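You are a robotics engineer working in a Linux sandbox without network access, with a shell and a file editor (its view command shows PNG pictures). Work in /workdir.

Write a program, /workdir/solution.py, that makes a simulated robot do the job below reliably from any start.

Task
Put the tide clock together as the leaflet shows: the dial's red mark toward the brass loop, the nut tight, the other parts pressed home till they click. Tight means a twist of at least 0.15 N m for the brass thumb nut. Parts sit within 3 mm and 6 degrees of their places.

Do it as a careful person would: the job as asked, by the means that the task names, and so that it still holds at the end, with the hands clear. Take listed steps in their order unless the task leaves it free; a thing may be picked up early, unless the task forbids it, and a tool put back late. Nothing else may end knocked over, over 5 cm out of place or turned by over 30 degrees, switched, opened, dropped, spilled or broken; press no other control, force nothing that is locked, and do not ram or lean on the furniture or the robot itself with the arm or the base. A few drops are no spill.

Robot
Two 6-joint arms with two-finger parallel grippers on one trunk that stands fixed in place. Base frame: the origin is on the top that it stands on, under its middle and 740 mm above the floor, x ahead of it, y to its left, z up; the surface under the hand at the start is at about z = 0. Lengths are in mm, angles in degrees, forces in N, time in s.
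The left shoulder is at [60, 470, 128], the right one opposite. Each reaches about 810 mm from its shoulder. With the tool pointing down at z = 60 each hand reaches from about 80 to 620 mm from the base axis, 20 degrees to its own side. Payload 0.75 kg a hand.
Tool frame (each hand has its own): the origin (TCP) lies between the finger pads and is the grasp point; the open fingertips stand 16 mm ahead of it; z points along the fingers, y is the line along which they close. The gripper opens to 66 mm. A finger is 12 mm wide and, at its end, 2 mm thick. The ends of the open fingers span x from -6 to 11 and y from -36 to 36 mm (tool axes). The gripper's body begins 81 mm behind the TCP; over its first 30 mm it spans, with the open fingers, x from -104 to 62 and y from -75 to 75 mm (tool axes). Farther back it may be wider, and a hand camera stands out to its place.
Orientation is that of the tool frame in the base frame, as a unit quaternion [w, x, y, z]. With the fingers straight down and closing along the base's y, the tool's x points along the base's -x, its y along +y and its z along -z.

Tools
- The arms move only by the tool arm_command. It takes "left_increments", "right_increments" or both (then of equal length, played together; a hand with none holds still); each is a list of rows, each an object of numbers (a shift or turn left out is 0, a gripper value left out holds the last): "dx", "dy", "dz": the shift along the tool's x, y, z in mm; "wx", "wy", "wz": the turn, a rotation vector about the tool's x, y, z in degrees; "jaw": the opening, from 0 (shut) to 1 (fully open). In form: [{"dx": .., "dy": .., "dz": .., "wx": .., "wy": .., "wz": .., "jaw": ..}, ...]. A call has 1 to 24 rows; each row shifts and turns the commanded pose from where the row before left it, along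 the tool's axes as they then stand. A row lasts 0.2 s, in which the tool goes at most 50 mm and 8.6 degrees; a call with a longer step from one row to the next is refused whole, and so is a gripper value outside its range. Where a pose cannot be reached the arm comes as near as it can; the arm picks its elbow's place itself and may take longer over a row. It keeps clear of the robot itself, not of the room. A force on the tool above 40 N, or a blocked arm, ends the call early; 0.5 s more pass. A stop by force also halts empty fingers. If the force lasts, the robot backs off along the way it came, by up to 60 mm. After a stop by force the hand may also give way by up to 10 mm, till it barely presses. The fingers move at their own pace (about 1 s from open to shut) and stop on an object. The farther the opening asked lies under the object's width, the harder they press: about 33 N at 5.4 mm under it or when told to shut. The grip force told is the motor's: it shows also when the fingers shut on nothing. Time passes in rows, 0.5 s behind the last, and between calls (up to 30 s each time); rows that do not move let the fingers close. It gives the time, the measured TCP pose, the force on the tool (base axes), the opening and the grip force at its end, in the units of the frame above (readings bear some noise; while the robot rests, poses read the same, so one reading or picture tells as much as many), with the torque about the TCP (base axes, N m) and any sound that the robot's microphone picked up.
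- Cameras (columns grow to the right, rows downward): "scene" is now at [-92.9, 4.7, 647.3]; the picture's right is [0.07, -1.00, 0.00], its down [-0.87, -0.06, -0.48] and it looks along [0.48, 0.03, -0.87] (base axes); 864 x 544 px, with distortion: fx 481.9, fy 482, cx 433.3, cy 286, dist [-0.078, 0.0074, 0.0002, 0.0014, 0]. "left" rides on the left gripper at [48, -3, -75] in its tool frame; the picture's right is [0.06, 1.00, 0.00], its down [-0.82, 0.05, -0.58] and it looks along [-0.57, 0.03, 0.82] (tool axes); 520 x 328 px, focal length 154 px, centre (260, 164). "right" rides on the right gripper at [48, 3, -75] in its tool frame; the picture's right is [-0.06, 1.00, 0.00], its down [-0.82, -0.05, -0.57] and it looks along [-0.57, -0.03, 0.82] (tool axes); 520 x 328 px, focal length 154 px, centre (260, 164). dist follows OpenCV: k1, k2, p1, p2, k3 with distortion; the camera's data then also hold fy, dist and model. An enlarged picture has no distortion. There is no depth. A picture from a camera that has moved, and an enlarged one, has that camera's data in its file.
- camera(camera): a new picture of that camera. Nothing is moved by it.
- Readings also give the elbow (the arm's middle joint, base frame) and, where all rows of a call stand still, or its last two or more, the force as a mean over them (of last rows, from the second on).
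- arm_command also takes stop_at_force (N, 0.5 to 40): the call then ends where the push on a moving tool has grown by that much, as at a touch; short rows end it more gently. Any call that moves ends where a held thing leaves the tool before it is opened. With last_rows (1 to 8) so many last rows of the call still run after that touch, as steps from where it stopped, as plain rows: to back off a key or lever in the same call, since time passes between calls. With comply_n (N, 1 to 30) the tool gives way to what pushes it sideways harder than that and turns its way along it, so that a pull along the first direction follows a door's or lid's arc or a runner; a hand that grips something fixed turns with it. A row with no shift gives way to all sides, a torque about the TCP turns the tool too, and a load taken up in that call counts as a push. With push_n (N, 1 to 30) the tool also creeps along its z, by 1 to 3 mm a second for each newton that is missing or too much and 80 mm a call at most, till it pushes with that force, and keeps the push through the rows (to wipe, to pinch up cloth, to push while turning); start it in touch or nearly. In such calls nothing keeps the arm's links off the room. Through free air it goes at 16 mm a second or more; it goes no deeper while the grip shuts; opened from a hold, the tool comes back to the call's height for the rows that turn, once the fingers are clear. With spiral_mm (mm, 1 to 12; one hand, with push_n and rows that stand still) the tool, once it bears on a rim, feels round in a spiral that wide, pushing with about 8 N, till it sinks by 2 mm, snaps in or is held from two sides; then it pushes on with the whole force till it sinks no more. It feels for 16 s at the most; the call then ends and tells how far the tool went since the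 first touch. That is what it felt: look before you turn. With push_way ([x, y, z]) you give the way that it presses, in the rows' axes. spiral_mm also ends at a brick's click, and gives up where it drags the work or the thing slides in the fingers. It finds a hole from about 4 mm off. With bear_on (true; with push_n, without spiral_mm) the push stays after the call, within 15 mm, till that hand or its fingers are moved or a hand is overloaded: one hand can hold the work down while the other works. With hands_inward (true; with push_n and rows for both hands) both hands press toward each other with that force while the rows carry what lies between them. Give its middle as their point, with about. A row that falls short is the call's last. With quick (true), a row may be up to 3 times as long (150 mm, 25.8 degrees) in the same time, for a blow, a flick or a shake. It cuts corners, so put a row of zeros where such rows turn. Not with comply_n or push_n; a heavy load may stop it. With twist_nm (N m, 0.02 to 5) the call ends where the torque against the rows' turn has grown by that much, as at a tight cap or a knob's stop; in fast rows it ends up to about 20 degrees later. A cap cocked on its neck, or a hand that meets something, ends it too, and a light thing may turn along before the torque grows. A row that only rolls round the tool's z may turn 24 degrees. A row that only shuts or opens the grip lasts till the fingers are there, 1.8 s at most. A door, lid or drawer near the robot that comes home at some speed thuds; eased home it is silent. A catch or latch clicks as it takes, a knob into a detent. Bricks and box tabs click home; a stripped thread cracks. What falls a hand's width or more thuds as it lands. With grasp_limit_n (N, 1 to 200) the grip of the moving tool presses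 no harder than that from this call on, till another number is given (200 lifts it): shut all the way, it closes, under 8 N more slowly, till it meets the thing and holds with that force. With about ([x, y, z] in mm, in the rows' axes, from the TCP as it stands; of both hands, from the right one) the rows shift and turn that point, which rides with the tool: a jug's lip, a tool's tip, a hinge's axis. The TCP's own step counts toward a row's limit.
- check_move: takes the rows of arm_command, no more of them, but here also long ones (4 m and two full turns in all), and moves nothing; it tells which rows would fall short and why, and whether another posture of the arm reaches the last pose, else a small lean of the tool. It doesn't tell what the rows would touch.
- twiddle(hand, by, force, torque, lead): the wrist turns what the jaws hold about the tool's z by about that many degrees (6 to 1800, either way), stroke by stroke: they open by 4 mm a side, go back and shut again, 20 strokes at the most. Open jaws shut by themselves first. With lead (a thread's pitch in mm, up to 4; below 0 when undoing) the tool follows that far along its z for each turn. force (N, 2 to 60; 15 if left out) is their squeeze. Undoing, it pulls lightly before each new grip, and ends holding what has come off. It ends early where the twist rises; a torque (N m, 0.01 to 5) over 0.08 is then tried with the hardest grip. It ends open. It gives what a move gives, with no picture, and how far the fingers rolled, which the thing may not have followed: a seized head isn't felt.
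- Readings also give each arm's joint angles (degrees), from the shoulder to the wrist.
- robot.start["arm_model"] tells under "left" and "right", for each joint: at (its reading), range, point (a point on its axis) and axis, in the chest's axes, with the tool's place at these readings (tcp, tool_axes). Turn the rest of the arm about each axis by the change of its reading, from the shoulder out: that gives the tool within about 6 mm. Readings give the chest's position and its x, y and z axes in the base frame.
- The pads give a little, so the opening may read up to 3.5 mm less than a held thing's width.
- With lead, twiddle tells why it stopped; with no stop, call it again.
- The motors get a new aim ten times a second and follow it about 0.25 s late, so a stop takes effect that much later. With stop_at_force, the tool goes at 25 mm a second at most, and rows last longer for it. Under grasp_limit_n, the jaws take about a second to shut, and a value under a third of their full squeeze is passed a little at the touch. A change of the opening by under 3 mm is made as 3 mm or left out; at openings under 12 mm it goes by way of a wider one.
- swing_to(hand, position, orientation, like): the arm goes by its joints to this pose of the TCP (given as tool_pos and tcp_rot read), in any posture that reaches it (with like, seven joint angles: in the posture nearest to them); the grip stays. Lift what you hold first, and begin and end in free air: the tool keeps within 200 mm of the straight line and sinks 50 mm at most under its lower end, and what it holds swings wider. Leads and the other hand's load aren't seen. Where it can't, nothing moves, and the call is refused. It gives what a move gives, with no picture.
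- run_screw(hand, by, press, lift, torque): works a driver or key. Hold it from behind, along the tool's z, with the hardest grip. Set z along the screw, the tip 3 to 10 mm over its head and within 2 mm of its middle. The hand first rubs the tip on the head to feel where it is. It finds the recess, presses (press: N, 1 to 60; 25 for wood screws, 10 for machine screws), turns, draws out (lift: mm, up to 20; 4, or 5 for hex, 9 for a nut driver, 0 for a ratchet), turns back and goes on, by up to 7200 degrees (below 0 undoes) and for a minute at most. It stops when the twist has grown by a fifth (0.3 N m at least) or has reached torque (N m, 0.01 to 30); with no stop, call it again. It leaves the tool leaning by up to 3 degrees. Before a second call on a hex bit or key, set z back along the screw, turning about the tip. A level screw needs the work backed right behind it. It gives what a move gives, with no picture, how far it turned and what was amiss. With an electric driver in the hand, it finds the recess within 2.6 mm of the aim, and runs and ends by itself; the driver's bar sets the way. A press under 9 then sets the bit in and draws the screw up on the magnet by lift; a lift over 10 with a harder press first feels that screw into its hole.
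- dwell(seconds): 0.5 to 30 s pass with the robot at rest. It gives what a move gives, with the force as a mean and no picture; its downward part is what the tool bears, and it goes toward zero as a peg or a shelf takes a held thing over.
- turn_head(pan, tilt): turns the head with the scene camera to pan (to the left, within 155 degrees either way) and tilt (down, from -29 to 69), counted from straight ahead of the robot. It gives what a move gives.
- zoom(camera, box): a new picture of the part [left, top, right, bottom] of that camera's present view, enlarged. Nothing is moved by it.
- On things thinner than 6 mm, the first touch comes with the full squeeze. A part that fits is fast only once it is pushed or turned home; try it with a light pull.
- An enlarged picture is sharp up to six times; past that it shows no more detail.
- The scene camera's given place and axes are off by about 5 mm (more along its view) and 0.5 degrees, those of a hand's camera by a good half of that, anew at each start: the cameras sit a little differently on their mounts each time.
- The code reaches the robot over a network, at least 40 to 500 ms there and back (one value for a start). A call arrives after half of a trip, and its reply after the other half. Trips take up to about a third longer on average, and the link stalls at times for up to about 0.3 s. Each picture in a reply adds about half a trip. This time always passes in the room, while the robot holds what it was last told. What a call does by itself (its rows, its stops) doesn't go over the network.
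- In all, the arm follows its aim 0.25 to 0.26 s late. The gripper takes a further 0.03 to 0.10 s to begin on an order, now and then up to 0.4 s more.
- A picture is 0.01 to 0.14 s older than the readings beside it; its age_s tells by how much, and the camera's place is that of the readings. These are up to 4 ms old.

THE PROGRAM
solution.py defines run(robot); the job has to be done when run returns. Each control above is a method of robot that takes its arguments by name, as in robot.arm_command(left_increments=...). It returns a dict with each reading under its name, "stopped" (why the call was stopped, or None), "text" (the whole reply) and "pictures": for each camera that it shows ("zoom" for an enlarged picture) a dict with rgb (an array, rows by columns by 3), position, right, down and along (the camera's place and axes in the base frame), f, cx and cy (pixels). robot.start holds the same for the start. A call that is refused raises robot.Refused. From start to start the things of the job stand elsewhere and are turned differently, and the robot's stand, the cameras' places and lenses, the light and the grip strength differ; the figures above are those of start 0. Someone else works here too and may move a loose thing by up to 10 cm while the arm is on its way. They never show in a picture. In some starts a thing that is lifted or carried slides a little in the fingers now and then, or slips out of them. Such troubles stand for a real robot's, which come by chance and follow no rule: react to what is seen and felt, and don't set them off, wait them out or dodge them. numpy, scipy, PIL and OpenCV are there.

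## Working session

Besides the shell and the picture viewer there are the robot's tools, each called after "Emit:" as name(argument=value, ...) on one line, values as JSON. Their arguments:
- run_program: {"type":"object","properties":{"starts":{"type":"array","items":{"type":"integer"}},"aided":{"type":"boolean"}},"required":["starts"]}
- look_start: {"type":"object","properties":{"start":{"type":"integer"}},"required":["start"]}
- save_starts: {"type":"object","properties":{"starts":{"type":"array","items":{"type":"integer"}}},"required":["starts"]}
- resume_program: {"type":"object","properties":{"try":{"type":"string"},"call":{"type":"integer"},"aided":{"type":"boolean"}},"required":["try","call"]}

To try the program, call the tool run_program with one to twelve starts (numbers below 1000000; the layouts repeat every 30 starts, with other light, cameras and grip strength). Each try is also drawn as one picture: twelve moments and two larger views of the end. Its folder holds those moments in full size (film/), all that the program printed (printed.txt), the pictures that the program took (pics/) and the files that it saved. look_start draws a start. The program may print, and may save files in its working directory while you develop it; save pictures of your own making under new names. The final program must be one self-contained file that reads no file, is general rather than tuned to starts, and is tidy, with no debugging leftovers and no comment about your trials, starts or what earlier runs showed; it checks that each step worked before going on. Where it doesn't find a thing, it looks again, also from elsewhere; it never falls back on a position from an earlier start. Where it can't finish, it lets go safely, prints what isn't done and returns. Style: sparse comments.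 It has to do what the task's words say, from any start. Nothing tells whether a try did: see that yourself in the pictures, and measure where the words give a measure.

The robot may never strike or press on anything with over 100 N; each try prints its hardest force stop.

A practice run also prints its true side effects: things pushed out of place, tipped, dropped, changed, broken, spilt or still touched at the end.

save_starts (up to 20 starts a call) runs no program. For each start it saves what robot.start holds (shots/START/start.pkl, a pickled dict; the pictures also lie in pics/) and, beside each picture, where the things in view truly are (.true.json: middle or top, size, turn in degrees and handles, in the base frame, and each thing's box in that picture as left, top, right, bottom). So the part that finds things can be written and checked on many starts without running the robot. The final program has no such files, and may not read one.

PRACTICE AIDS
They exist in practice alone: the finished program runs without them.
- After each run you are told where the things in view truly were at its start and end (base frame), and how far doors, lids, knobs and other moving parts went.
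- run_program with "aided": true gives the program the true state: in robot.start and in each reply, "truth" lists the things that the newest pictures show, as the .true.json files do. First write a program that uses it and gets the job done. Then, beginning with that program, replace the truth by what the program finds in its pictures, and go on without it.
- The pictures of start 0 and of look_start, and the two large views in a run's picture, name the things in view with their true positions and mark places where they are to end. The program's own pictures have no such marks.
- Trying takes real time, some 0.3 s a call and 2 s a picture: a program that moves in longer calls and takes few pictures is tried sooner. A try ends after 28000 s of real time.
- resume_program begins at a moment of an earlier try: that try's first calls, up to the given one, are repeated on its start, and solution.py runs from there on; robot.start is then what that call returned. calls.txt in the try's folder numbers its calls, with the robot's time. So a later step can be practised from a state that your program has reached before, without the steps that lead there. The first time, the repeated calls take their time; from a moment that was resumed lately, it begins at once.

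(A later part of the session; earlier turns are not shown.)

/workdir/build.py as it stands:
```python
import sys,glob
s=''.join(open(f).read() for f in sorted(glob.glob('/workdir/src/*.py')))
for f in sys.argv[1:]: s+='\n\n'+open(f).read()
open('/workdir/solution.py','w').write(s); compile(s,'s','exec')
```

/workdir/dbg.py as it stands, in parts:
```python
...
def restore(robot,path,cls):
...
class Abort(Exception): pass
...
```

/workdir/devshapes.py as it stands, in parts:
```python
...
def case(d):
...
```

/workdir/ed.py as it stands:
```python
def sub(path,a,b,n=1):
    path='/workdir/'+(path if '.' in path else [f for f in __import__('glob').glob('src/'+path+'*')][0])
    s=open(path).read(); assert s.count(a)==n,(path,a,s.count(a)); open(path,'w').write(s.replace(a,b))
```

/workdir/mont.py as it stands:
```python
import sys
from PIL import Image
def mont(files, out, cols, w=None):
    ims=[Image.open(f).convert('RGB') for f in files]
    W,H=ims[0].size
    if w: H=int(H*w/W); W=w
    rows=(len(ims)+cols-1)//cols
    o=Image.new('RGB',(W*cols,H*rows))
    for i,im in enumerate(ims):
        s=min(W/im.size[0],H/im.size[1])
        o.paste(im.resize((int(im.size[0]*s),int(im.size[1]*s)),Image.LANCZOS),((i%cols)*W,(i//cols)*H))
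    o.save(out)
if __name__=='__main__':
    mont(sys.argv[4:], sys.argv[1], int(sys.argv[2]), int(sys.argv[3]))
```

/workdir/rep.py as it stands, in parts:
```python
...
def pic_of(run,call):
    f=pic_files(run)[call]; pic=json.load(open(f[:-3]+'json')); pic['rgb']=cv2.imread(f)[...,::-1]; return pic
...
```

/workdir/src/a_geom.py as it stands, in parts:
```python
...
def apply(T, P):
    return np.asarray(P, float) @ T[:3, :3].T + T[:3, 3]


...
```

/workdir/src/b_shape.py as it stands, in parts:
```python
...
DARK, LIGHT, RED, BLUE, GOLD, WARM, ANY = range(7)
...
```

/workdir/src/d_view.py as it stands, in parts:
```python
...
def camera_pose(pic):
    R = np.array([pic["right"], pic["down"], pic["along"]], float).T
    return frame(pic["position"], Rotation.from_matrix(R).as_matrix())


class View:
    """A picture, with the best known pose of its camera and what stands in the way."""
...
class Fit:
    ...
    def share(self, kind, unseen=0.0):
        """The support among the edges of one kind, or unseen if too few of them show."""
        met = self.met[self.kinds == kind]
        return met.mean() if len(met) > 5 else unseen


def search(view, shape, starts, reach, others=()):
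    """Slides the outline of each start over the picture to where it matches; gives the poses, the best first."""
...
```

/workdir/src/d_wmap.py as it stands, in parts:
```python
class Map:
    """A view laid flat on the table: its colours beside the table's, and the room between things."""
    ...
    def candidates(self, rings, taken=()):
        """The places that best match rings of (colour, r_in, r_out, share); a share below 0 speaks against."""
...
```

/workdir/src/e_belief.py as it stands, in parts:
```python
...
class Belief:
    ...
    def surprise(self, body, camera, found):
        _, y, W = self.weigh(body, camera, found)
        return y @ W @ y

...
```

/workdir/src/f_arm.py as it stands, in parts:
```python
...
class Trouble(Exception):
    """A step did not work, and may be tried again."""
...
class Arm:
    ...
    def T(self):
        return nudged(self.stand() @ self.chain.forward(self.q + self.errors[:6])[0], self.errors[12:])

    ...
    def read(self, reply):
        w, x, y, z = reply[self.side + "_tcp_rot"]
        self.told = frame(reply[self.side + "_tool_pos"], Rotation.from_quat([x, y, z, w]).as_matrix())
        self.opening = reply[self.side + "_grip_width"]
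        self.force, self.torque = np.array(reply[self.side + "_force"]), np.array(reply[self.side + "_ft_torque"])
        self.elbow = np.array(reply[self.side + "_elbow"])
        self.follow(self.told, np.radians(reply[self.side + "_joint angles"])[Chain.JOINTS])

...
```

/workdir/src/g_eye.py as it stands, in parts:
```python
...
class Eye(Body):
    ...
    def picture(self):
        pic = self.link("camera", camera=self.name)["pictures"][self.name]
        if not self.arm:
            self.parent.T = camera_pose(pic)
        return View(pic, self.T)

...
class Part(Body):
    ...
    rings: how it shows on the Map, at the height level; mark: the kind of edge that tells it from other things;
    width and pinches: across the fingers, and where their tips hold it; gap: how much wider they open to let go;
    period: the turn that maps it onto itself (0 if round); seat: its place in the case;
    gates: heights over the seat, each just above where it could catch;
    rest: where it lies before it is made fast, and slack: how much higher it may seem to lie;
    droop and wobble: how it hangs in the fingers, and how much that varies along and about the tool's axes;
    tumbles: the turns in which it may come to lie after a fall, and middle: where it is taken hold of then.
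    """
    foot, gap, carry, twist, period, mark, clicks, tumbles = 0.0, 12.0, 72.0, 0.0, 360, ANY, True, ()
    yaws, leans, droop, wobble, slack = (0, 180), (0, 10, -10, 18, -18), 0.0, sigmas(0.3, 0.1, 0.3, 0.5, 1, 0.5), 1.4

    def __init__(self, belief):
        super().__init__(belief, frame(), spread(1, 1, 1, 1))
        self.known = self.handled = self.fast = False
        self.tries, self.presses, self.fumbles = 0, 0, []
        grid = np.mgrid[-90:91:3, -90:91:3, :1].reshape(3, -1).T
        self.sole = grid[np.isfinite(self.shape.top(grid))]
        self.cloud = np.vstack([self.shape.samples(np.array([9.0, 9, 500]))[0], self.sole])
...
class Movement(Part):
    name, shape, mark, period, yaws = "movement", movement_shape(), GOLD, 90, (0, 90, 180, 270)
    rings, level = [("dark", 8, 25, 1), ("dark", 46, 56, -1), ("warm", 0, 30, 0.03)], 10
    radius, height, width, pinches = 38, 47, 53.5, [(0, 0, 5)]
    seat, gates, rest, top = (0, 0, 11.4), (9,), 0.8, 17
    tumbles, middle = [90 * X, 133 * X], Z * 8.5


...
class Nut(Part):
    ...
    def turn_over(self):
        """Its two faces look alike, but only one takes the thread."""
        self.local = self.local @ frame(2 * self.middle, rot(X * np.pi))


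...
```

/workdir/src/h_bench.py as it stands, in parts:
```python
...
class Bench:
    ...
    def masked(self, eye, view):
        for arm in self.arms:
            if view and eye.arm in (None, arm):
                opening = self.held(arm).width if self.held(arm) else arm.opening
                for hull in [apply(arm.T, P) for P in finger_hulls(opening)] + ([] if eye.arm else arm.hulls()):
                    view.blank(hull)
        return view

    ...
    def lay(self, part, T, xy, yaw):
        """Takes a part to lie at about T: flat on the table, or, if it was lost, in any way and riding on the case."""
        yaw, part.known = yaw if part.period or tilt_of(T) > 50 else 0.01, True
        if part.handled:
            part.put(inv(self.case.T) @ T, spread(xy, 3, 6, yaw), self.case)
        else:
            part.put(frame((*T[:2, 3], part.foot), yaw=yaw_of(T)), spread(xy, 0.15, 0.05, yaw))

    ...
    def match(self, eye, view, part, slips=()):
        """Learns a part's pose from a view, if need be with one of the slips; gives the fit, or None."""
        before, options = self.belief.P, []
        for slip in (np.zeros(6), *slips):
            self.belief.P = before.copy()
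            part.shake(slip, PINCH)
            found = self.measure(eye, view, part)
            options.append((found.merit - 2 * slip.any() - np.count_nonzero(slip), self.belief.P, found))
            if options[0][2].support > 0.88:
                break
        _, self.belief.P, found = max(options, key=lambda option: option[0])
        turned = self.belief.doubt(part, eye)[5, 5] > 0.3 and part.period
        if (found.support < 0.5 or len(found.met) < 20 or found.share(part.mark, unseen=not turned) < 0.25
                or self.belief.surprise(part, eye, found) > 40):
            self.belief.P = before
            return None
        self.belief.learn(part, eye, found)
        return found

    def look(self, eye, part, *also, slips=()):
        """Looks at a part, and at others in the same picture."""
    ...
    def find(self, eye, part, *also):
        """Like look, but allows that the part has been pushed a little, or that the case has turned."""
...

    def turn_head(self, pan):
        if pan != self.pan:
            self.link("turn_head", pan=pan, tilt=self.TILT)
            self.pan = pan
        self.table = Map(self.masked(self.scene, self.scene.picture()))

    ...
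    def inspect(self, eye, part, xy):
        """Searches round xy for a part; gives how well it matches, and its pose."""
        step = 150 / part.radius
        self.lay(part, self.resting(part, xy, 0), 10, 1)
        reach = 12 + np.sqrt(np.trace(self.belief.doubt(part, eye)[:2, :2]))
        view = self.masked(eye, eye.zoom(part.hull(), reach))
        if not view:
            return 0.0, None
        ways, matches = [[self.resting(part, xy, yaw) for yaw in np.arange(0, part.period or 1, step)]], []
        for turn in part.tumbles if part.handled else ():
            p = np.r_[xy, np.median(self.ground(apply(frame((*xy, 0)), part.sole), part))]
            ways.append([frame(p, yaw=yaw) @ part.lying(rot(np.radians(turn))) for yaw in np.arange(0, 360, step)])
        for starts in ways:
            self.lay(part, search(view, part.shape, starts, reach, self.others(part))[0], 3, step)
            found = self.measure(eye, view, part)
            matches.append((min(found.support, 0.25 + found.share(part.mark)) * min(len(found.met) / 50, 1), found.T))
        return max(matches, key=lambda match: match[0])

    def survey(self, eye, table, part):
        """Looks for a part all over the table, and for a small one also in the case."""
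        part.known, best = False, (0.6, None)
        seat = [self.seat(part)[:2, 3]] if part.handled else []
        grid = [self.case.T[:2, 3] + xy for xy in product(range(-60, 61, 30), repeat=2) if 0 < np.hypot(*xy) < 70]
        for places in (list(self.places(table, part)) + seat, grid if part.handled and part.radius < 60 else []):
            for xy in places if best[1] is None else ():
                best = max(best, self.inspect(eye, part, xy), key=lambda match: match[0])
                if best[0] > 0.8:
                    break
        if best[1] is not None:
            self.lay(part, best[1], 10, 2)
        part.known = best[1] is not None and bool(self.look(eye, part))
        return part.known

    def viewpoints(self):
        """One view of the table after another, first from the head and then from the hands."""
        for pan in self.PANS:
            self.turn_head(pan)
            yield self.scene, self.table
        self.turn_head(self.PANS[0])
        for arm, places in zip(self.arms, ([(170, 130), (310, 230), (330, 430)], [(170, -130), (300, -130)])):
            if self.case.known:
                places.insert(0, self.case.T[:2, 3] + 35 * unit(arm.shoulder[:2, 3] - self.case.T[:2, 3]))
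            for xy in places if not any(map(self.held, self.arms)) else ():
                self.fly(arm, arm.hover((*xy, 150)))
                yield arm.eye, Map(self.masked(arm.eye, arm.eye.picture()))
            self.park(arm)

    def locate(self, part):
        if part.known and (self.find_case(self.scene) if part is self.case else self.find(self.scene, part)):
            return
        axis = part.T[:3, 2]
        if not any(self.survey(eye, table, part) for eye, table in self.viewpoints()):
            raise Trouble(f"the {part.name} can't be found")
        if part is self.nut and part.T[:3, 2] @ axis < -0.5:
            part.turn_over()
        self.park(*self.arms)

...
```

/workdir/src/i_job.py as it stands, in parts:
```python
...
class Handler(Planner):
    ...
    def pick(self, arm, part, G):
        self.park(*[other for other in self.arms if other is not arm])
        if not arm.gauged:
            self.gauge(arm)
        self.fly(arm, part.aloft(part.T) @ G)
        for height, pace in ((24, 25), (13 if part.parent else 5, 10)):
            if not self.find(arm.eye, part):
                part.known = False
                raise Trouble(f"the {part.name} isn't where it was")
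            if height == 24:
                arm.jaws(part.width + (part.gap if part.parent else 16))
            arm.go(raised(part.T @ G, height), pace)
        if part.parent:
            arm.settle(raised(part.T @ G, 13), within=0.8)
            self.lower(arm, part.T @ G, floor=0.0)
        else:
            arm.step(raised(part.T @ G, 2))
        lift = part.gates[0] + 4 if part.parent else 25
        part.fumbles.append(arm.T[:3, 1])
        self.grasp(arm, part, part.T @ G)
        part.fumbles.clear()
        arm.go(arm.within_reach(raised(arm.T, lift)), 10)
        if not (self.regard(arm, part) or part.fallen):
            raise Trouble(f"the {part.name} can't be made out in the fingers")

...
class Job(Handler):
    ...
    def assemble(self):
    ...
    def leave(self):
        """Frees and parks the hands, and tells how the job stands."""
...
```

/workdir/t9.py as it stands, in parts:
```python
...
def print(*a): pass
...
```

```bash
cd /workdir && python3 - <<'E'
exec(open('ed.py').read())
sub('h_','''            options.append((found.merit - 2 * slip.any() - np.count_nonzero(slip), self.belief.P, found))
            if options[0][2].support > 0.88:
                break
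''','''            proof = np.count_nonzero(slip) + slip.any() * (2 + 30 * max(0.8 - found.support, 0))
            options.append((found.merit - proof, self.belief.P, found))
            if not proof and found.support > 0.88 and self.belief.surprise(part, eye, found) < 15:
                break
''')
E
sed -n '/movement: stopped/,/DONE movement/p' runs/035_start77/log.txt | grep -v "step\|CHECK\|probe BAD" | cut -c1-150 | head -90
```

```text
movement: stopped in row 11 (left hand): the held thing left the tool; the commanded pose is now the measured one
===== movement 2
  ## locate movement call 106 t 146
  ## survey scene  movement call 107 t 146
    look 55 scene movement sup 0.78 mark -1.00 n 64 chi 1 [0.7 0.3 -0.5 | -1.3 3.4 1.6] at [393.3  39.7  37.6] 99.6 tilt 94 probe 
    look 56 scene movement sup 0.67 mark -1.00 n 72 chi 4 [2.1 -0.4 0.7 | 2.3 10.1 2.2] at [406.9  40.1  43.2] 117.8 tilt 142 probe 
    look 85 scene movement sup 0.68 mark -1.00 n 56 chi 2 [1.1 1.6 -1.6 | -1.5 3.8 -0.5] at [393.8  39.3  36.6] 101.4 tilt 94 probe 
    look 86 scene movement sup 0.65 mark -1.00 n 72 chi 4 [2.6 -0.3 0.2 | 2.0 9.5 2.3] at [407.3  40.2  42.7] 116.8 tilt 142 probe 
    look 89 scene movement sup 0.67 mark -1.00 n 72 chi 9 [3.1 -6.4 0.4 | 1.5 10.2 -1.9] at [407.1  40.2  42.9] 116.6 tilt 142 probe 
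    look 100 scene movement sup 0.76 mark -1.00 n 72 chi 1 [1.0 0.6 0.1 | -1.5 3.1 1.2] at [392.8  39.7  38.2] 98.9 tilt 93 probe 
    look 101 scene movement sup 0.67 mark -1.00 n 72 chi 4 [1.1 -0.5 -0.2 | 2.8 9.7 2.8] at [407.5  40.   42.3] 119.5 tilt 141 probe 
    look 103 scene movement sup 0.67 mark 0.00 n 84 chi 2 [1.8 -2.5 0.3 | -0.4 -5.3 1.3] at [394.6  40.   38.5] 98.8 tilt 85 probe 
    look 110 scene movement sup 0.68 mark -1.00 n 72 chi 8 [0.5 6.4 -0.8 | 2.7 8.9 -1.1] at [408.   40.   41.7] 119.2 tilt 141 probe 
    look 113 scene movement sup 0.76 mark -1.00 n 66 chi 21 [-9.3 -2.2 -7.8 | 0.0 4.6 6.7] at [412.2  41.8  35.9] 103.1 tilt 138 probe 
    look 116 scene movement sup 0.65 mark -1.00 n 66 chi 22 [-9.6 -2.3 -7.8 | 0.5 4.5 7.0] at [413.3  41.8  34.8] 104.6 tilt 137 probe 
  ## survey scene  movement call 135 t 202
    look 133 scene movement sup 0.61 mark -1.00 n 83 chi 3 [-1.8 1.8 2.0 | -1.7 0.1 -3.1] at [390.2  38.8  40.1] 97.9 tilt 90 probe 
    look 134 scene movement sup 0.65 mark -1.00 n 72 chi 4 [1.8 -0.4 0.0 | 2.2 9.8 2.3] at [407.2  39.9  42.5] 117.5 tilt 142 probe 
    look 151 scene movement sup 0.67 mark -1.00 n 81 chi 2 [-1.7 1.9 0.9 | -1.7 0.4 -3.2] at [391.   38.9  39.1] 97.9 tilt 91 probe 
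    look 163 scene movement sup 0.64 mark -1.00 n 81 chi 5 [-2.8 1.4 2.3 | -1.7 -0.0 -3.1] at [389.8  38.7  40.5] 97.9 tilt 90 probe 
    look 164 scene movement sup 0.65 mark -1.00 n 72 chi 4 [2.8 0.3 0.7 | 2.1 9.6 2.2] at [406.5  39.8  43.2] 117.0 tilt 142 probe 
    look 175 scene movement sup 0.61 mark -1.00 n 49 chi 26 [-11.3 -1.3 -6.5 | -2.9 -0.6 11.4] at [411.5  40.8  31.7] 95.4 tilt 90 probe 
    look 176 scene movement sup 0.69 mark -1.00 n 72 chi 4 [0.9 3.6 -0.3 | 3.1 9.9 -0.5] at [407.5  39.5  42.2] 122.0 tilt 141 probe 
    look 178 scene movement sup 0.70 mark -1.00 n 66 chi 1 [1.3 -1.7 0.3 | -4.3 2.7 -1.1] at [392.2  40.4  38.5] 93.6 tilt 93 probe 
    look 179 scene movement sup 0.62 mark -1.00 n 72 chi 2 [1.8 -0.9 -0.3 | 0.6 6.4 0.1] at [407.2  39.8  42.2] 107.8 tilt 139 probe 
    look 182 scene movement sup 0.64 mark -1.00 n 72 chi 4 [1.5 -1.0 -0.0 | 2.0 9.6 2.0] at [407.3  39.9  42.5] 116.4 tilt 142 probe 
    look 188 scene movement sup 0.64 mark -1.00 n 77 chi 0 [0.4 1.2 0.5 | 0.5 -1.8 0.0] at [497.5  15.8  43. ] -88.6 tilt 135 probe 
    look 190 scene movement sup 0.67 mark -1.00 n 81 chi 17 [-10.6 -1.7 -4.1 | -1.8 0.9 -7.0] at [394.3  38.9  35.2] 98.1 tilt 91 probe 
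    look 191 scene movement sup 0.69 mark -1.00 n 72 chi 4 [0.7 -0.5 -0.9 | 2.1 9.5 2.2] at [406.9  39.8  42.8] 116.7 tilt 142 probe 
  ## survey scene  movement call 163 t 258
    look 211 scene movement sup 0.66 mark 0.00 n 87 chi 2 [1.2 1.7 0.2 | 1.2 -6.8 -1.9] at [394.4  40.4  38.4] 100.6 tilt 83 probe 
    look 212 scene movement sup 0.79 mark -1.00 n 72 chi 4 [3.0 0.7 -0.2 | 3.0 7.6 2.4] at [407.9  41.3  42.3] 117.4 tilt 139 probe 
    look 241 scene movement sup 0.71 mark -1.00 n 76 chi 7 [1.9 2.2 0.7 | -0.3 1.5 9.9] at [392.   40.1  38.8] 100.6 tilt 92 probe 
    look 244 scene movement sup 0.72 mark -1.00 n 76 chi 1 [0.5 -2.5 -0.1 | -0.5 1.5 1.8] at [392.5  40.2  38.1] 100.3 tilt 92 probe 
    look 245 scene movement sup 0.78 mark -1.00 n 72 chi 3 [3.0 0.1 0.1 | 2.5 8.0 -1.5] at [407.5  41.3  42.6] 117.4 tilt 140 probe 
    look 253 scene movement sup 0.70 mark -1.00 n 77 chi 1 [-0.9 -1.7 -0.1 | -0.5 1.3 -2.0] at [392.7  40.1  38. ] 100.4 tilt 91 probe 
    look 254 scene movement sup 0.75 mark -1.00 n 72 chi 3 [1.7 1.5 -0.5 | 3.1 8.0 -1.1] at [408.1  41.2  42. ] 119.4 tilt 140 probe 
    look 256 scene movement sup 0.72 mark -1.00 n 75 chi 1 [-0.1 -2.2 -0.1 | -0.5 1.5 1.9] at [392.5  40.1  38.1] 100.3 tilt 92 probe 
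    look 257 scene movement sup 0.75 mark -1.00 n 72 chi 3 [1.8 0.6 -0.3 | 2.8 7.8 -1.4] at [407.8  41.3  42.2] 117.9 tilt 140 probe 
    look 260 scene movement sup 0.74 mark -1.00 n 72 chi 5 [2.2 -4.8 -0.4 | 1.8 8.1 1.5] at [407.9  41.7  42.1] 113.9 tilt 140 probe 
    look 266 scene movement sup 0.61 mark -1.00 n 77 chi 12 [1.2 -10.7 0.1 | 3.1 -1.0 2.6] at [499.4  17.6  42.6] -92.1 tilt 134 probe 
    look 269 scene movement sup 0.75 mark -1.00 n 72 chi 8 [-1.3 1.4 -2.2 | 3.1 8.6 -8.3] at [408.7  41.1  41.5] 121.8 tilt 140 probe 
  ## survey left  movement call 193 t 317
    look 289 left movement sup 0.76 mark -1.00 n 76 chi 25 [10.2 -6.9 1.8 | -2.8 16.0 2.2] at [401.1  41.9  39.9] 100.8 tilt 106 probe 
    look 337 left movement sup 0.74 mark -1.00 n 77 chi 11 [2.9 -3.6 2.6 | -3.5 15.8 -1.6] at [401.6  42.8  40.8] 100.8 tilt 106 probe 
  ## survey left  movement call 221 t 374
    look 358 left movement sup 0.61 mark -1.00 n 72 chi 2 [0.7 -1.7 -0.4 | -4.7 -0.5 1.9] at [ 262.3 -373.9   26.4] 1.6 tilt 85 probe 
    look 372 left movement sup 0.70 mark -1.00 n 27 chi 1 [-1.0 -2.2 1.1 | -2.7 -2.0 0.7] at [354.7  11.8  35.7] 59.2 tilt 29 probe 
  ## survey left  movement call 249 t 418
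    look 455 left movement sup 0.69 mark -1.00 n 26 chi 1 [0.5 -0.0 0.3 | 5.7 1.4 0.2] at [332.3  78.4  42.8] -150.7 tilt 127 probe 
    look 466 left movement sup 0.78 mark 0.88 n 86 chi 39 [13.0 -8.3 5.7 | -3.0 15.8 -1.8] at [399.9  42.3  43.9] 101.1 tilt 106 probe 
    look 475 left movement sup 0.74 mark 0.75 n 85 chi 18 [9.3 -1.6 1.8 | -2.6 16.2 2.0] at [402.4  38.3  39.9] 100.9 tilt 106 probe 
    look 507 left movement sup 0.75 mark 0.75 n 85 chi 3 [2.2 -3.8 -4.7 | 0.5 0.5 0.0] at [402.2  38.5  39.2] 101.9 tilt 107  
  ## locate case call 277 t 477
    look 508 scene case sup 0.94 mark 0.94 n 313 chi 0 [0.1 -0.0 0.1 | 0.0 0.0 0.0] at [391.   42.8   0.1] -93.5 tilt 0  
  ## bring movement call 278 t 477
    plan movement [402.  38.] -> [135.  -2.] cost 0.6 left lean 20 20 twists [-71, -12] span 426
  ## pick left movement  call 278 t 477
    look 509 left movement sup 0.83 mark -1.00 n 72 chi 12 [-1.0 2.7 1.3 | -0.3 -0.7 0.2] at [401.2  41.   40.7] 101.5 tilt 106  
    look 510 left movement sup 0.83 mark -1.00 n 72 chi 1 [0.1 0.1 0.1 | -0.1 -0.0 -0.0] at [401.2  40.8  40.9] 101.3 tilt 106  
    grasp movement 52.8 [-0.4 -0.8 -0.2 | 0.1 0.4 0.1]
    look 511 left movement sup 0.88 mark -1.00 n 51 chi 2 [0.3 0.3 0.5 | -0.7 0.5 -0.4] at [400.7  42.   47.5] 101.3 tilt 107  
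    held True [-0.5 0.3 -0.3 | 0.7 0.6 0.2] w 52.8
  ## set_down left movement  call 301 t 509
    look 512 left movement sup 0.98 mark -1.00 n 52 chi 1 [-0.2 0.1 0.1 | 0.1 0.0 -0.1] at [140.9   8.  106.8] 22.8 tilt 106  
    held True [0.1 -0.1 -0.2 | -0.0 0.1 0.0] w 52.8
===== movement 3
  ## locate movement call 346 t 578
  ## survey scene  movement call 347 t 578
    look 575 scene movement sup 0.61 mark 0.00 n 94 chi 2 [-1.5 -1.2 1.7 | 1.6 1.8 -0.7] at [429.5  34.   44.2] -95.7 tilt 131 probe 
  ## survey scene  movement call 375 t 638
  ## survey scene  movement call 403 t 697
  ## survey left  movement call 433 t 760
  ## survey left  movement call 461 t 822
    look 829 left movement sup 0.64 mark -1.00 n 72 chi 1 [0.6 -1.0 0.4 | -3.5 -0.4 0.9] at [ 263.1 -375.4   27.1] 1.3 tilt 87 probe 
    look 846 left movement sup 0.81 mark -1.00 n 27 chi 2 [0.1 -1.8 2.2 | -0.8 -5.4 -0.5] at [355.7  12.1  36.8] 58.6 tilt 26 probe 
  ## survey left  movement call 489 t 869
  ## survey left  movement call 517 t 929
    look 996 left movement sup 0.71 mark -1.00 n 14 chi 1 [-0.7 -0.3 0.3 | -1.1 2.3 -0.1] at [386.1  56.2  12.6] 3.9 tilt 3 probe 
    look 998 left movement sup 0.69 mark -1.00 n 13 chi 4 [-1.4 -2.0 3.5 | -3.4 4.1 -4.4] at [373.8  70.2  46. ] 77.6 tilt 137 probe 
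    look 1026 left movement sup 0.61 mark -1.00 n 18 chi 2 [1.5 -0.1 0.8 | -4.4 -0.3 3.7] at [384.   38.6  18.4] 90.6 tilt 10 probe 
    look 1031 left movement sup 0.80 mark -1.00 n 15 chi 1 [1.0 -0.0 0.5 | 1.4 -1.4 -3.4] at [382.6  76.5  43. ] -166.0 tilt 132 probe 
  ## survey right  movement call 546 t 979
    look 1097 right movement sup 0.61 mark -1.00 n 28 chi 3 [-3.0 9.8 6.7 | 4.6 -4.0 2.5] at [321.   88.9  49.2] -17.1 tilt 139 probe 
    look 1115 right movement sup 0.62 mark 0.35 n 50 chi 4 [14.1 3.6 2.4 | 4.2 4.7 -2.1] at [466.8  12.2  44.9] -95.6 tilt 129 probe 
    look 1127 right movement sup 0.61 mark 0.40 n 44 chi 13 [29.0 -50.7 -6.1 | -6.8 -2.6 -0.3] at [462.8  31.8  36.4] -33.7 tilt 130 probe 
    look 1130 right movement sup 0.65 mark 0.44 n 55 chi 2 [1.4 -3.9 -7.4 | -2.0 5.6 -0.2] at [462.3  29.9  35.1] -53.0 tilt 127 probe 
    look 1137 right movement sup 0.59 mark 0.16 n 75 chi 3 [-4.4 0.1 3.6 | -1.9 2.4 4.4] at [457.9  30.   38.7] -49.1 tilt 124  BAD
  ## survey right  movement call 575 t 1064
    look 1139 right movement sup 0.64 mark 0.33 n 105 chi 28 [-2.1 10.5 11.1 | 33.0 4.6 -3.1] at [153.5 -25.9  37.8] 25.1 tilt 123 probe 
```

View /workdir/runs/035_start77/film.png

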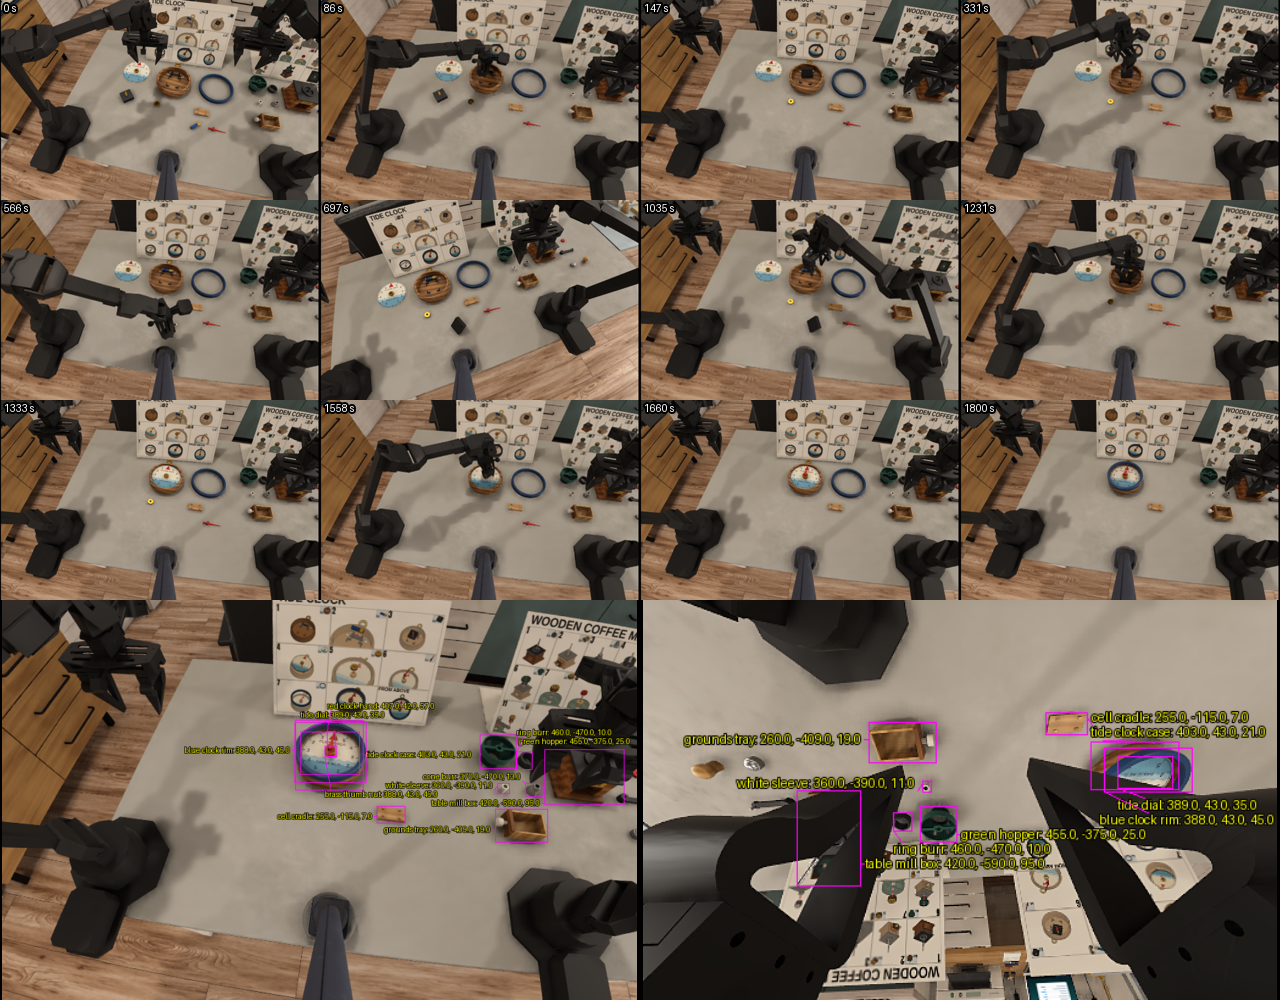

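```bash
cd /workdir && sed -n '/===== movement 3/,$p' runs/035_start77/log.txt | head -14 | cut -c1-150; grep -E "look (113[89]|114[0-9]|115[0-9]|116[0-9]) " runs/035_start77/log.txt | cut -c1-150 | grep -v "probe BAD"; python3 mont.py v/a.png 3 480 runs/035_start77/L{513,514,515,1139,055,509}.jpg; sed -n 88,112p src/d_view.py; sed -n '/^def movement_shape/,/^def dial/p' src/c_parts.py
```

```text
===== movement 3
CHECKPOINT movement3 call 343
  ## locate movement call 346 t 578
  ## survey scene  movement call 347 t 578
    look 513 scene movement sup 0.30 mark 0.04 n 106 chi 1 [-0.4 -0.4 0.1 | 2.7 -1.9 1.8] at [ 282.5 -440.2    0.1] 1.8 tilt 3 probe BAD
    look 514 scene movement sup 0.34 mark 0.12 n 86 chi 0 [0.2 0.4 -0.1 | -0.1 1.7 -0.4] at [ 256.  -429.8   26.6] 90.3 tilt 92 probe BAD
    look 515 scene movement sup 0.34 mark 0.00 n 101 chi 11 [-1.6 -7.4 4.9 | -5.8 4.2 -2.3] at [ 268.2 -430.9   36. ] -116.7 tilt 133 probe BAD
    look 516 scene movement sup 0.23 mark -1.00 n 40 chi 4 [2.4 1.9 1.8 | 3.9 -3.5 4.7] at [ 43.4 552.    1.8] 40.2 tilt 5 probe BAD
    look 517 scene movement sup 0.25 mark -1.00 n 67 chi 4 [0.0 -2.1 -1.8 | -6.4 -7.5 -0.3] at [ 18.3 517.1  24.9] -145.5 tilt 100 probe BAD
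    look 518 scene movement sup 0.22 mark -1.00 n 64 chi 5 [0.6 0.1 -0.2 | -7.0 5.2 5.9] at [  7.7 525.8  30.9] 70.3 tilt 137 probe BAD
    look 519 scene movement sup 0.28 mark 0.32 n 106 chi 1 [-0.9 -1.5 0.8 | -3.1 -0.3 -2.1] at [590.5   9.8   0.8] 49.2 tilt 3 probe BAD
    look 520 scene movement sup 0.27 mark 0.32 n 103 chi 1 [0.6 1.1 1.1 | -1.8 -1.8 -1.0] at [598.3  36.3  27.8] -34.7 tilt 90 probe BAD
    look 521 scene movement sup 0.47 mark 0.26 n 103 chi 4 [-1.6 -0.3 -1.0 | 11.5 -2.2 -0.7] at [562.3  18.   30.1] -126.8 tilt 132 probe BAD
    look 522 scene movement sup 0.17 mark 0.00 n 106 chi 0 [-0.2 1.4 1.1 | -0.0 -0.4 -0.1] at [-28.6 517.9   1.1] -0.1 tilt 0 probe BAD
    look 1139 right movement sup 0.64 mark 0.33 n 105 chi 28 [-2.1 10.5 11.1 | 33.0 4.6 -3.1] at [153.5 -25.9  37.8] 25.1 tilt 123 probe 
    look 1140 right movement sup 0.73 mark 0.71 n 99 chi 1 [-0.9 -0.6 1.3 | -1.4 -3.5 -0.9] at [152.7 -19.4  32.4] 25.1 tilt 130 probe 
    look 1154 right movement sup 0.75 mark -1.00 n 8 chi 1 [2.9 1.0 3.6 | -3.6 -4.1 1.4] at [467.6  83.5  41.7] -133.8 tilt 95 probe 
    look 1156 right movement sup 0.77 mark 0.48 n 99 chi 3 [1.3 -5.2 8.3 | 0.2 -2.5 -3.0] at [154.  -24.6  40.7] 27.4 tilt 130  
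    look 1157 scene case sup 0.93 mark 0.94 n 374 chi 2 [0.0 -0.1 0.1 | 0.0 0.0 -0.0] at [390.8  42.1   0.1] -93.6 tilt 0  
    look 1158 right rim sup 1.00 mark 1.00 n 163 chi 10 [2.3 -6.7 -6.8 | -2.2 -0.9 0.7] at [ 404.9 -179.8   -6.8] 0.7 tilt 2  
    look 1159 right rim sup 0.98 mark 0.98 n 162 chi 1 [0.3 0.4 0.2 | 0.0 0.0 0.0] at [ 402.1 -172.4    0.2] 0.1 tilt 0  
    look 1160 right rim sup 0.94 mark 0.94 n 144 chi 2 [-0.3 0.1 -0.3 | 0.1 -0.1 -0.3] at [ 401.7 -172.7   -0.3] -0.3 tilt 0  
    look 1161 right movement sup 0.67 mark 0.50 n 86 chi 32 [5.7 2.0 -3.4 | 1.7 -1.3 -0.1] at [150.9 -21.1  36.7] 29.5 tilt 132  
    look 1162 right movement sup 0.33 mark 0.54 n 103 chi 50 [1.5 0.7 -3.8 | -0.5 0.5 0.4] at [149.6 -21.5  33.3] 22.9 tilt 131  BAD
    look 1163 right movement sup 0.87 mark 0.67 n 103 chi 11 [-1.1 8.0 -8.2 | -2.3 4.2 3.9] at [146.9 -14.2  29. ] 17.6 tilt 131  
    look 1164 right movement sup 0.82 mark 0.75 n 80 chi 2 [-0.0 0.6 0.8 | 0.4 -0.2 -0.0] at [145.  -15.5  41.7] 18.6 tilt 131  
    look 1165 right movement sup 0.91 mark 0.75 n 80 chi 0 [0.0 0.1 0.0 | 0.1 0.2 -0.2] at [224.8 -12.9  90.2] 48.5 tilt 45  
    look 1166 scene movement sup 0.94 mark 0.79 n 106 chi 1 [1.4 0.0 -2.0 | -0.0 0.0 -1.3] at [229.2  -6.3  -2. ] 42.1 tilt 0 probe 
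    look 1169 scene movement sup 0.92 mark 0.68 n 106 chi 0 [0.0 -0.1 -0.2 | 0.0 0.0 0.0] at [229.2  -6.4  -2.2] 42.1 tilt 0  
        """Pixels along the normals for a nudge of the points P about origin."""
        uv = self.project(P)
        g = np.stack([((self.project(P + 0.05 * e) - uv) * normal).sum(1) / 0.05 for e in np.eye(3)], 1)
        return np.hstack([g, np.cross(P - origin, g)])


class Fit:
    """What pictures say about a pose: rows @ (nudge of T) = values, each with unit noise."""

    def __init__(self, T, rows=np.zeros((0, 6)), values=(), kinds=(), misses=()):
        self.T, self.rows, self.values, self.kinds = T, rows, np.array(values), np.array(kinds)
        self.met = np.abs(misses) < 3
        self.support = self.met.mean() if len(misses) else 0.0
        self.merit = np.sum(1 / (1 + np.square(misses) / 4) - 0.3)

    def share(self, kind, unseen=0.0):
        """The support among the edges of one kind, or unseen if too few of them show."""
        met = self.met[self.kinds == kind]
        return met.mean() if len(met) > 5 else unseen


def search(view, shape, starts, reach, others=()):
    """Slides the outline of each start over the picture to where it matches; gives the poses, the best first."""
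    px = view.scale(starts[0][:3, 3])
    k = min(1.0, 0.9 / px, 45 / (reach * px))
def movement_shape():
    s = Shape()
    s.block((-26.75, -26.75, 0.2), (26.75, 26.75, 16.9), DARK, (16, 16, 4))
    s.tube(0, 3.9, 17, 37.3)
    s.tube(0, 2, 37.3, 46)
    s.rod(3.9, Z * 17, Z * 37.3, GOLD, 8)
    s.circle(3.9, Z * 17, GOLD, 14, face=-1)
    s.circle(3.9, Z * 37.3, GOLD, 14)
    s.rod(2, Z * 39, Z * 45.6, ANY, 3)
    return s


def dial_shape():
```

View /workdir/v/a.png

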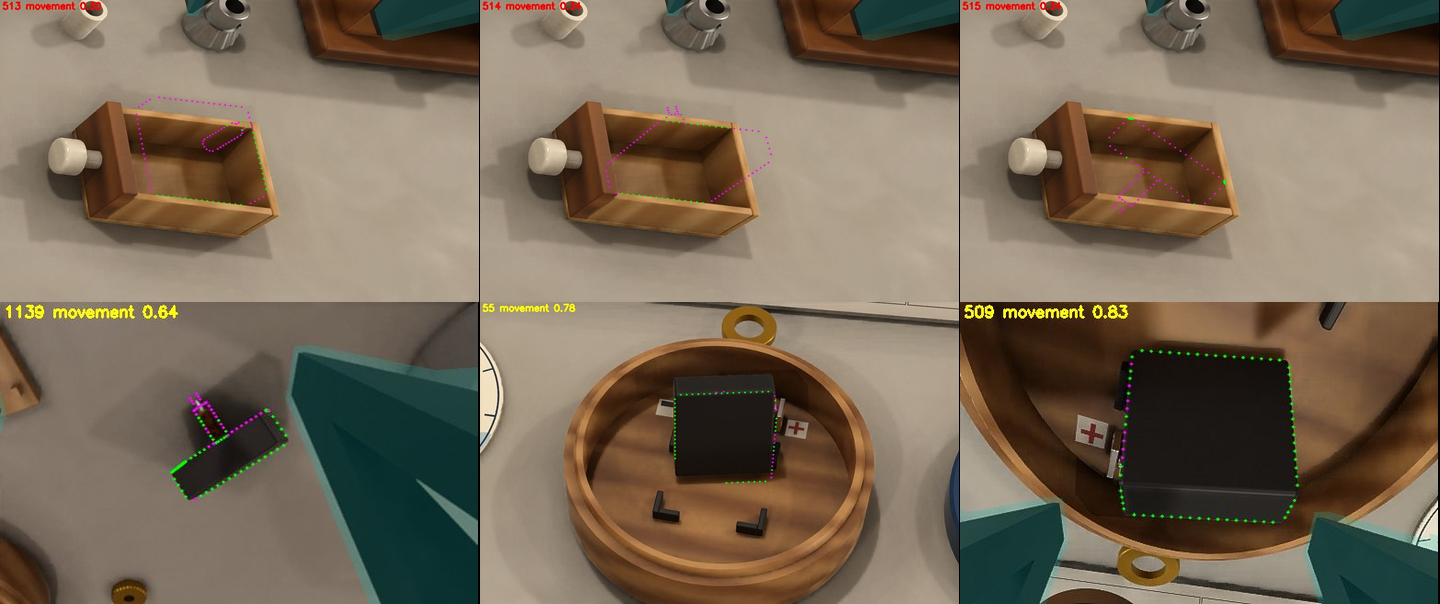

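```bash
cd /workdir && cat off.py; cat > t10.py <<'E'
exec(open('rep.py').read())
import builtins
A=[("dark", 8, 25, 1), ("dark", 46, 56, -1), ("warm", 0, 30, 0.03)]
B=A[:2]; C=A[:2]+[("odd",52,62,-1)]
def rank(m,rings,xy):
    c=m.candidates(rings); d=[np.linalg.norm(p-xy) for p in c]
    return next((i for i,v in enumerate(d) if v<28),-1)
import re
for run in sorted(glob.glob('runs/03[35]_start*')):
    log=open(run+'/log.txt').read()
    m=re.search(r'scene movement sup \S+ mark.*?at \[\s*(\S+)\s+(\S+).*tilt \d+  (TRUE.*)?\n',log); xy=np.array([float(m.group(1)),float(m.group(2))])
    calls=[int(l.split()[0]) for l in open(run+'/calls.txt') if l.split()[-1]=='camera']
    pic=pic_of(run,calls[0]); M=Map(View(pic,camera_pose(pic)))
    builtins.print(run,xy,[rank(M,r,xy) for r in (A,B,C)])
run='runs/035_start77'
for c in (346,374,402):
    pic=pic_of(run,c); M=Map(View(pic,camera_pose(pic)))
    builtins.print(c,[rank(M,r,np.array([152,-15])) for r in (A,B,C)],[np.round(p) for p in M.candidates(C)])
E
python3 t10.py
```

```text
OFFLINE=1
import glob,json,pickle
from dv import sheet
for f in sorted(glob.glob('/workdir/src/*.py')): exec(open(f).read())
exec(open('/workdir/dbg.py').read())
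def shot(s):
    st=pickle.load(open(f'/workdir/shots/{s}/start.pkl','rb')); t=json.load(open(f'/workdir/shots/{s}/pics/000_scene.true.json'))
    return st,(t if isinstance(t,list) else t['things'])Traceback (most recent call last):
  File "/workdir/t10.py", line 11, in <module>
    m=re.search(r'scene movement sup \S+ mark.*?at \[\s*(\S+)\s+(\S+).*tilt \d+  (TRUE.*)?\n',log); xy=np.array([float(m.group(1)),float(m.group(2))])
                                                                                                                       ^^^^^^^
AttributeError: 'NoneType' object has no attribute 'group'
```

```bash
cd /workdir && sed -i 's/tilt \\d+  (TRUE.\*)?\\n/tilt \\d+ probe ( TRUE.*|TRUE.*)?\\n/' t10.py && python3 t10.py
```

```text
runs/033_start30 [203.7 293.8] [0, 0, 0]
runs/033_start32 [183.3  -4.2] [0, 0, 0]
runs/033_start33 [289.8 242.5] [0, 0, 0]
runs/033_start38 [230.8 403.3] [0, 0, 0]
runs/033_start41 [271.5 303.6] [0, 0, 0]
runs/033_start42 [144.3 168.4] [0, 0, 0]
runs/033_start44 [231.5 -20. ] [0, 0, 0]
runs/033_start45 [ 92.2 312.8] [0, 0, 0]
runs/033_start46 [253.1 120.6] [0, 0, 0]
runs/033_start47 [267.  247.4] [0, 0, 0]
runs/033_start48 [188.3 171.2] [1, 2, 0]
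runs/033_start49 [256.3  31. ] [0, 0, 0]
runs/035_start60 [195.5 295.5] [0, 0, 0]
runs/035_start62 [184.7 -11.1] [0, 0, 0]
runs/035_start63 [284.9 244.8] [0, 0, 0]
runs/035_start65 [142.9  51.1] [0, 0, 0]
runs/035_start68 [227.2 404.5] [0, 0, 0]
runs/035_start71 [268.4 303.8] [0, 0, 0]
runs/035_start72 [133.6 171.2] [0, 0, 0]
runs/035_start74 [231.  -26.9] [0, 0, 0]
runs/035_start76 [246.1 124.1] [0, 0, 0]
runs/035_start77 [264.7 251.4] [0, 0, 0]
runs/035_start78 [190.1 172.3] [0, 0, 0]
runs/035_start79 [245.6  35.3] [0, 0, 0]
346 [-1, 0, 0] [array([155., -18.]), array([180., -18.]), array([ 278., -445.]), array([20.,  2.]), array([ 442., -360.])]Traceback (most recent call last):
  File "/workdir/t10.py", line 17, in <module>
    pic=pic_of(run,c); M=Map(View(pic,camera_pose(pic)))
  File "<string>", line 12, in pic_of
KeyError: 374
```

```bash
cd /workdir && python3 - <<'E'
exec(open('ed.py').read())
sub('g_','''("dark", 46, 56, -1), ("warm", 0, 30, 0.03)], 10''','''("dark", 46, 56, -1), ("odd", 52, 62, -1)], 10''')
sub('g_','''[90 * X, 133 * X], Z * 8.5''','''[65 * X, 90 * X, 112 * X, 133 * X], Z * 8.5''')
sub('h_','''            matches.append((min(found.support, 0.25 + found.share(part.mark)) * min(len(found.met) / 50, 1), found.T))
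''','''            mark = found.share(part.mark, unseen=part.handled * (found.support - 0.35))
            matches.append((min(found.support, 0.25 + mark) * min(len(found.met) / 50, 1), found.T))
''')
sub('h_','''        """Looks for a part all over the table, and for a small one also in the case."""
        part.known, best = False, (0.6, None)
        seat = [self.seat(part)[:2, 3]] if part.handled else []
        grid = [self.case.T[:2, 3] + xy for xy in product(range(-60, 61, 30), repeat=2) if 0 < np.hypot(*xy) < 70]
        for places in (list(self.places(table, part)) + seat, grid if part.handled and part.radius < 60 else []):
            for xy in places if best[1] is None else ():
                best = max(best, self.inspect(eye, part, xy), key=lambda match: match[0])
                if best[0] > 0.8:
                    break
        if best[1] is not None:
            self.lay(part, best[1], 10, 2)
        part.known = best[1] is not None and bool(self.look(eye, part))
''','''        """Looks for a part all over the table, and for a lost one also where it was and in the case."""
        part.known, best, last = False, (0.6, None), part.T
        likely, inside = list(self.places(table, part)), []
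        if part.handled:
            likely += [apply(last, part.middle)[:2], self.seat(part)[:2, 3]]
            inside = [self.case.T[:2, 3] + xy for xy in product(range(-60, 61, 30), repeat=2) if 0 < np.hypot(*xy) < 70]
        for places in (likely, inside if part.radius < 60 else []):
            for xy in places if best[1] is None else ():
                best = max(best, self.inspect(eye, part, xy), key=lambda match: match[0])
                if best[0] > 0.8:
                    break
        self.lay(part, last if best[1] is None else best[1], 10, 2)
        part.known = best[1] is not None and bool(self.look(eye, part))
''')
sub('g_','''    foot, gap, carry, twist, period, mark, clicks, tumbles = 0.0, 12.0, 72.0, 0.0, 360, ANY, True, ()
''','''    foot, gap, carry, twist, period, mark, clicks, tumbles, middle = 0.0, 12.0, 72.0, 0.0, 360, ANY, True, (), 0 * Z
''')
sub('h_','''    def turn_head(self, pan):
''','''    def chart(self, eye):
        return Map(self.masked(eye, eye.picture()))

    def turn_head(self, pan):
''')
sub('h_','''        self.table = Map(self.masked(self.scene, self.scene.picture()))''','''        self.table = self.chart(self.scene)''')
sub('h_','''yield arm.eye, Map(self.masked(arm.eye, arm.eye.picture()))''','''yield arm.eye, self.chart(arm.eye)''')
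sub('i_','''            if not self.find(arm.eye, part):
                part.known = False
                raise Trouble(f"the {part.name} isn't where it was")
            if height == 24:''','''            if not self.find(arm.eye, part):
                part.known = part.handled and self.survey(arm.eye, self.chart(arm.eye), part)
                raise Trouble(f"the {part.name} isn't where it was")
            if height == 24:''')
E
grep -n "CHECKPOINT movement" runs/035_start77/log.txt; cat > e2.py <<'E'
def run(robot):
    J=restore(robot,CK,Job)
    try: J.assemble()
    except (Trouble,Failure,Abort) as t: print(t)
    J.leave()
def _stop(self,part,_f=Job.advance):
    if part.name==STOP: raise Abort('stop')
    _f(self,part)
Job.advance=_stop
E
echo "CK='/workdir/runs/035_start77/ck_movement2.pkl'; STOP='dial'" > e4.py; python3 build.py dbg.py e2.py e4.py
```

```text
80:CHECKPOINT movement1 call 79
106:CHECKPOINT movement2 call 102
646:CHECKPOINT movement3 call 343
1334:CHECKPOINT movement4 call 623
1393:CHECKPOINT movement5 call 683
```

```bash
cd /workdir && python3 - <<'E'
exec(open('ed.py').read())
sub('h_','''        axis = part.T[:3, 2]
''','')
sub('h_','''        if part is self.nut and part.T[:3, 2] @ axis < -0.5:
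            part.turn_over()
''','')
sub('h_','''        part.known = best[1] is not None and bool(self.look(eye, part))
''','''        part.known = best[1] is not None and bool(self.look(eye, part))
        if part is self.nut and part.T[:3, 2] @ last[:3, 2] < -0.5:
            part.turn_over()
''')
E
python3 build.py dbg.py e2.py e4.py
```

```text
(no output)
```

Emit:
resume_program(try="035_start77", call=102, aided=true)

```text
start 77: the program ran to its end; ended at 427 s after 181 calls; force stops 0; side effects: none; picture: runs/038_start77/film.png
truly, at the start (base frame, mm): tide clock case middle [406.0, 38.0, 21.0], turned -94.0 degrees; tide dial middle [430.0, 244.0, 6.0], turned -92.0 degrees; clock cell middle [183.0, -93.0, 7.0], turned -50.0 degrees; clock movement middle [267.0, 246.0, 23.0], turned 129.0 degrees; brass thumb nut middle [257.0, 95.0, 4.0], turned 66.0 degrees; red clock hand middle [180.0, -190.0, 6.0], turned 176.0 degrees; blue clock rim middle [403.0, -176.0, 9.0], turned 171.0 degrees; cell cradle middle [255.0, -115.0, 7.0], turned -90.0 degrees; white sleeve middle [360.0, -390.0, 11.0], turned -90.0 degrees; leaflet middle [631.0, 10.0, 133.0], turned -88.0 degrees; grounds tray middle [260.0, -409.0, 19.0], turned -180.0 degrees; green hopper middle [455.0, -375.0, 25.0], turned -90.0 degrees; cone burr middle [370.0, -470.0, 13.0], turned -90.0 degrees; ring burr middle [460.0, -470.0, 10.0], turned -90.0 degrees
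truly, at the end (base frame, mm): tide clock case middle [406.0, 38.0, 21.0], turned -94.0 degrees; tide dial middle [430.0, 244.0, 6.0], turned -92.0 degrees; clock cell middle [441.0, 35.0, 21.0], turned -94.0 degrees; clock movement middle [391.0, 39.0, 35.0], turned 177.0 degrees; brass thumb nut middle [257.0, 95.0, 4.0], turned 66.0 degrees; red clock hand middle [180.0, -190.0, 6.0], turned 176.0 degrees; blue clock rim middle [403.0, -176.0, 9.0], turned 171.0 degrees; grounds tray middle [260.0, -409.0, 19.0], turned -180.0 degrees; white sleeve middle [360.0, -390.0, 11.0], turned -90.0 degrees; cell cradle middle [255.0, -115.0, 7.0], turned -90.0 degrees; cone burr middle [370.0, -470.0, 13.0], turned -90.0 degrees; green hopper middle [455.0, -375.0, 25.0], turned -90.0 degrees; ring burr middle [460.0, -470.0, 10.0], turned -90.0 degrees; table mill box middle [420.0, -590.0, 95.0], turned -90.0 degrees
undone ['dial', 'nut', 'hand', 'rim']
```

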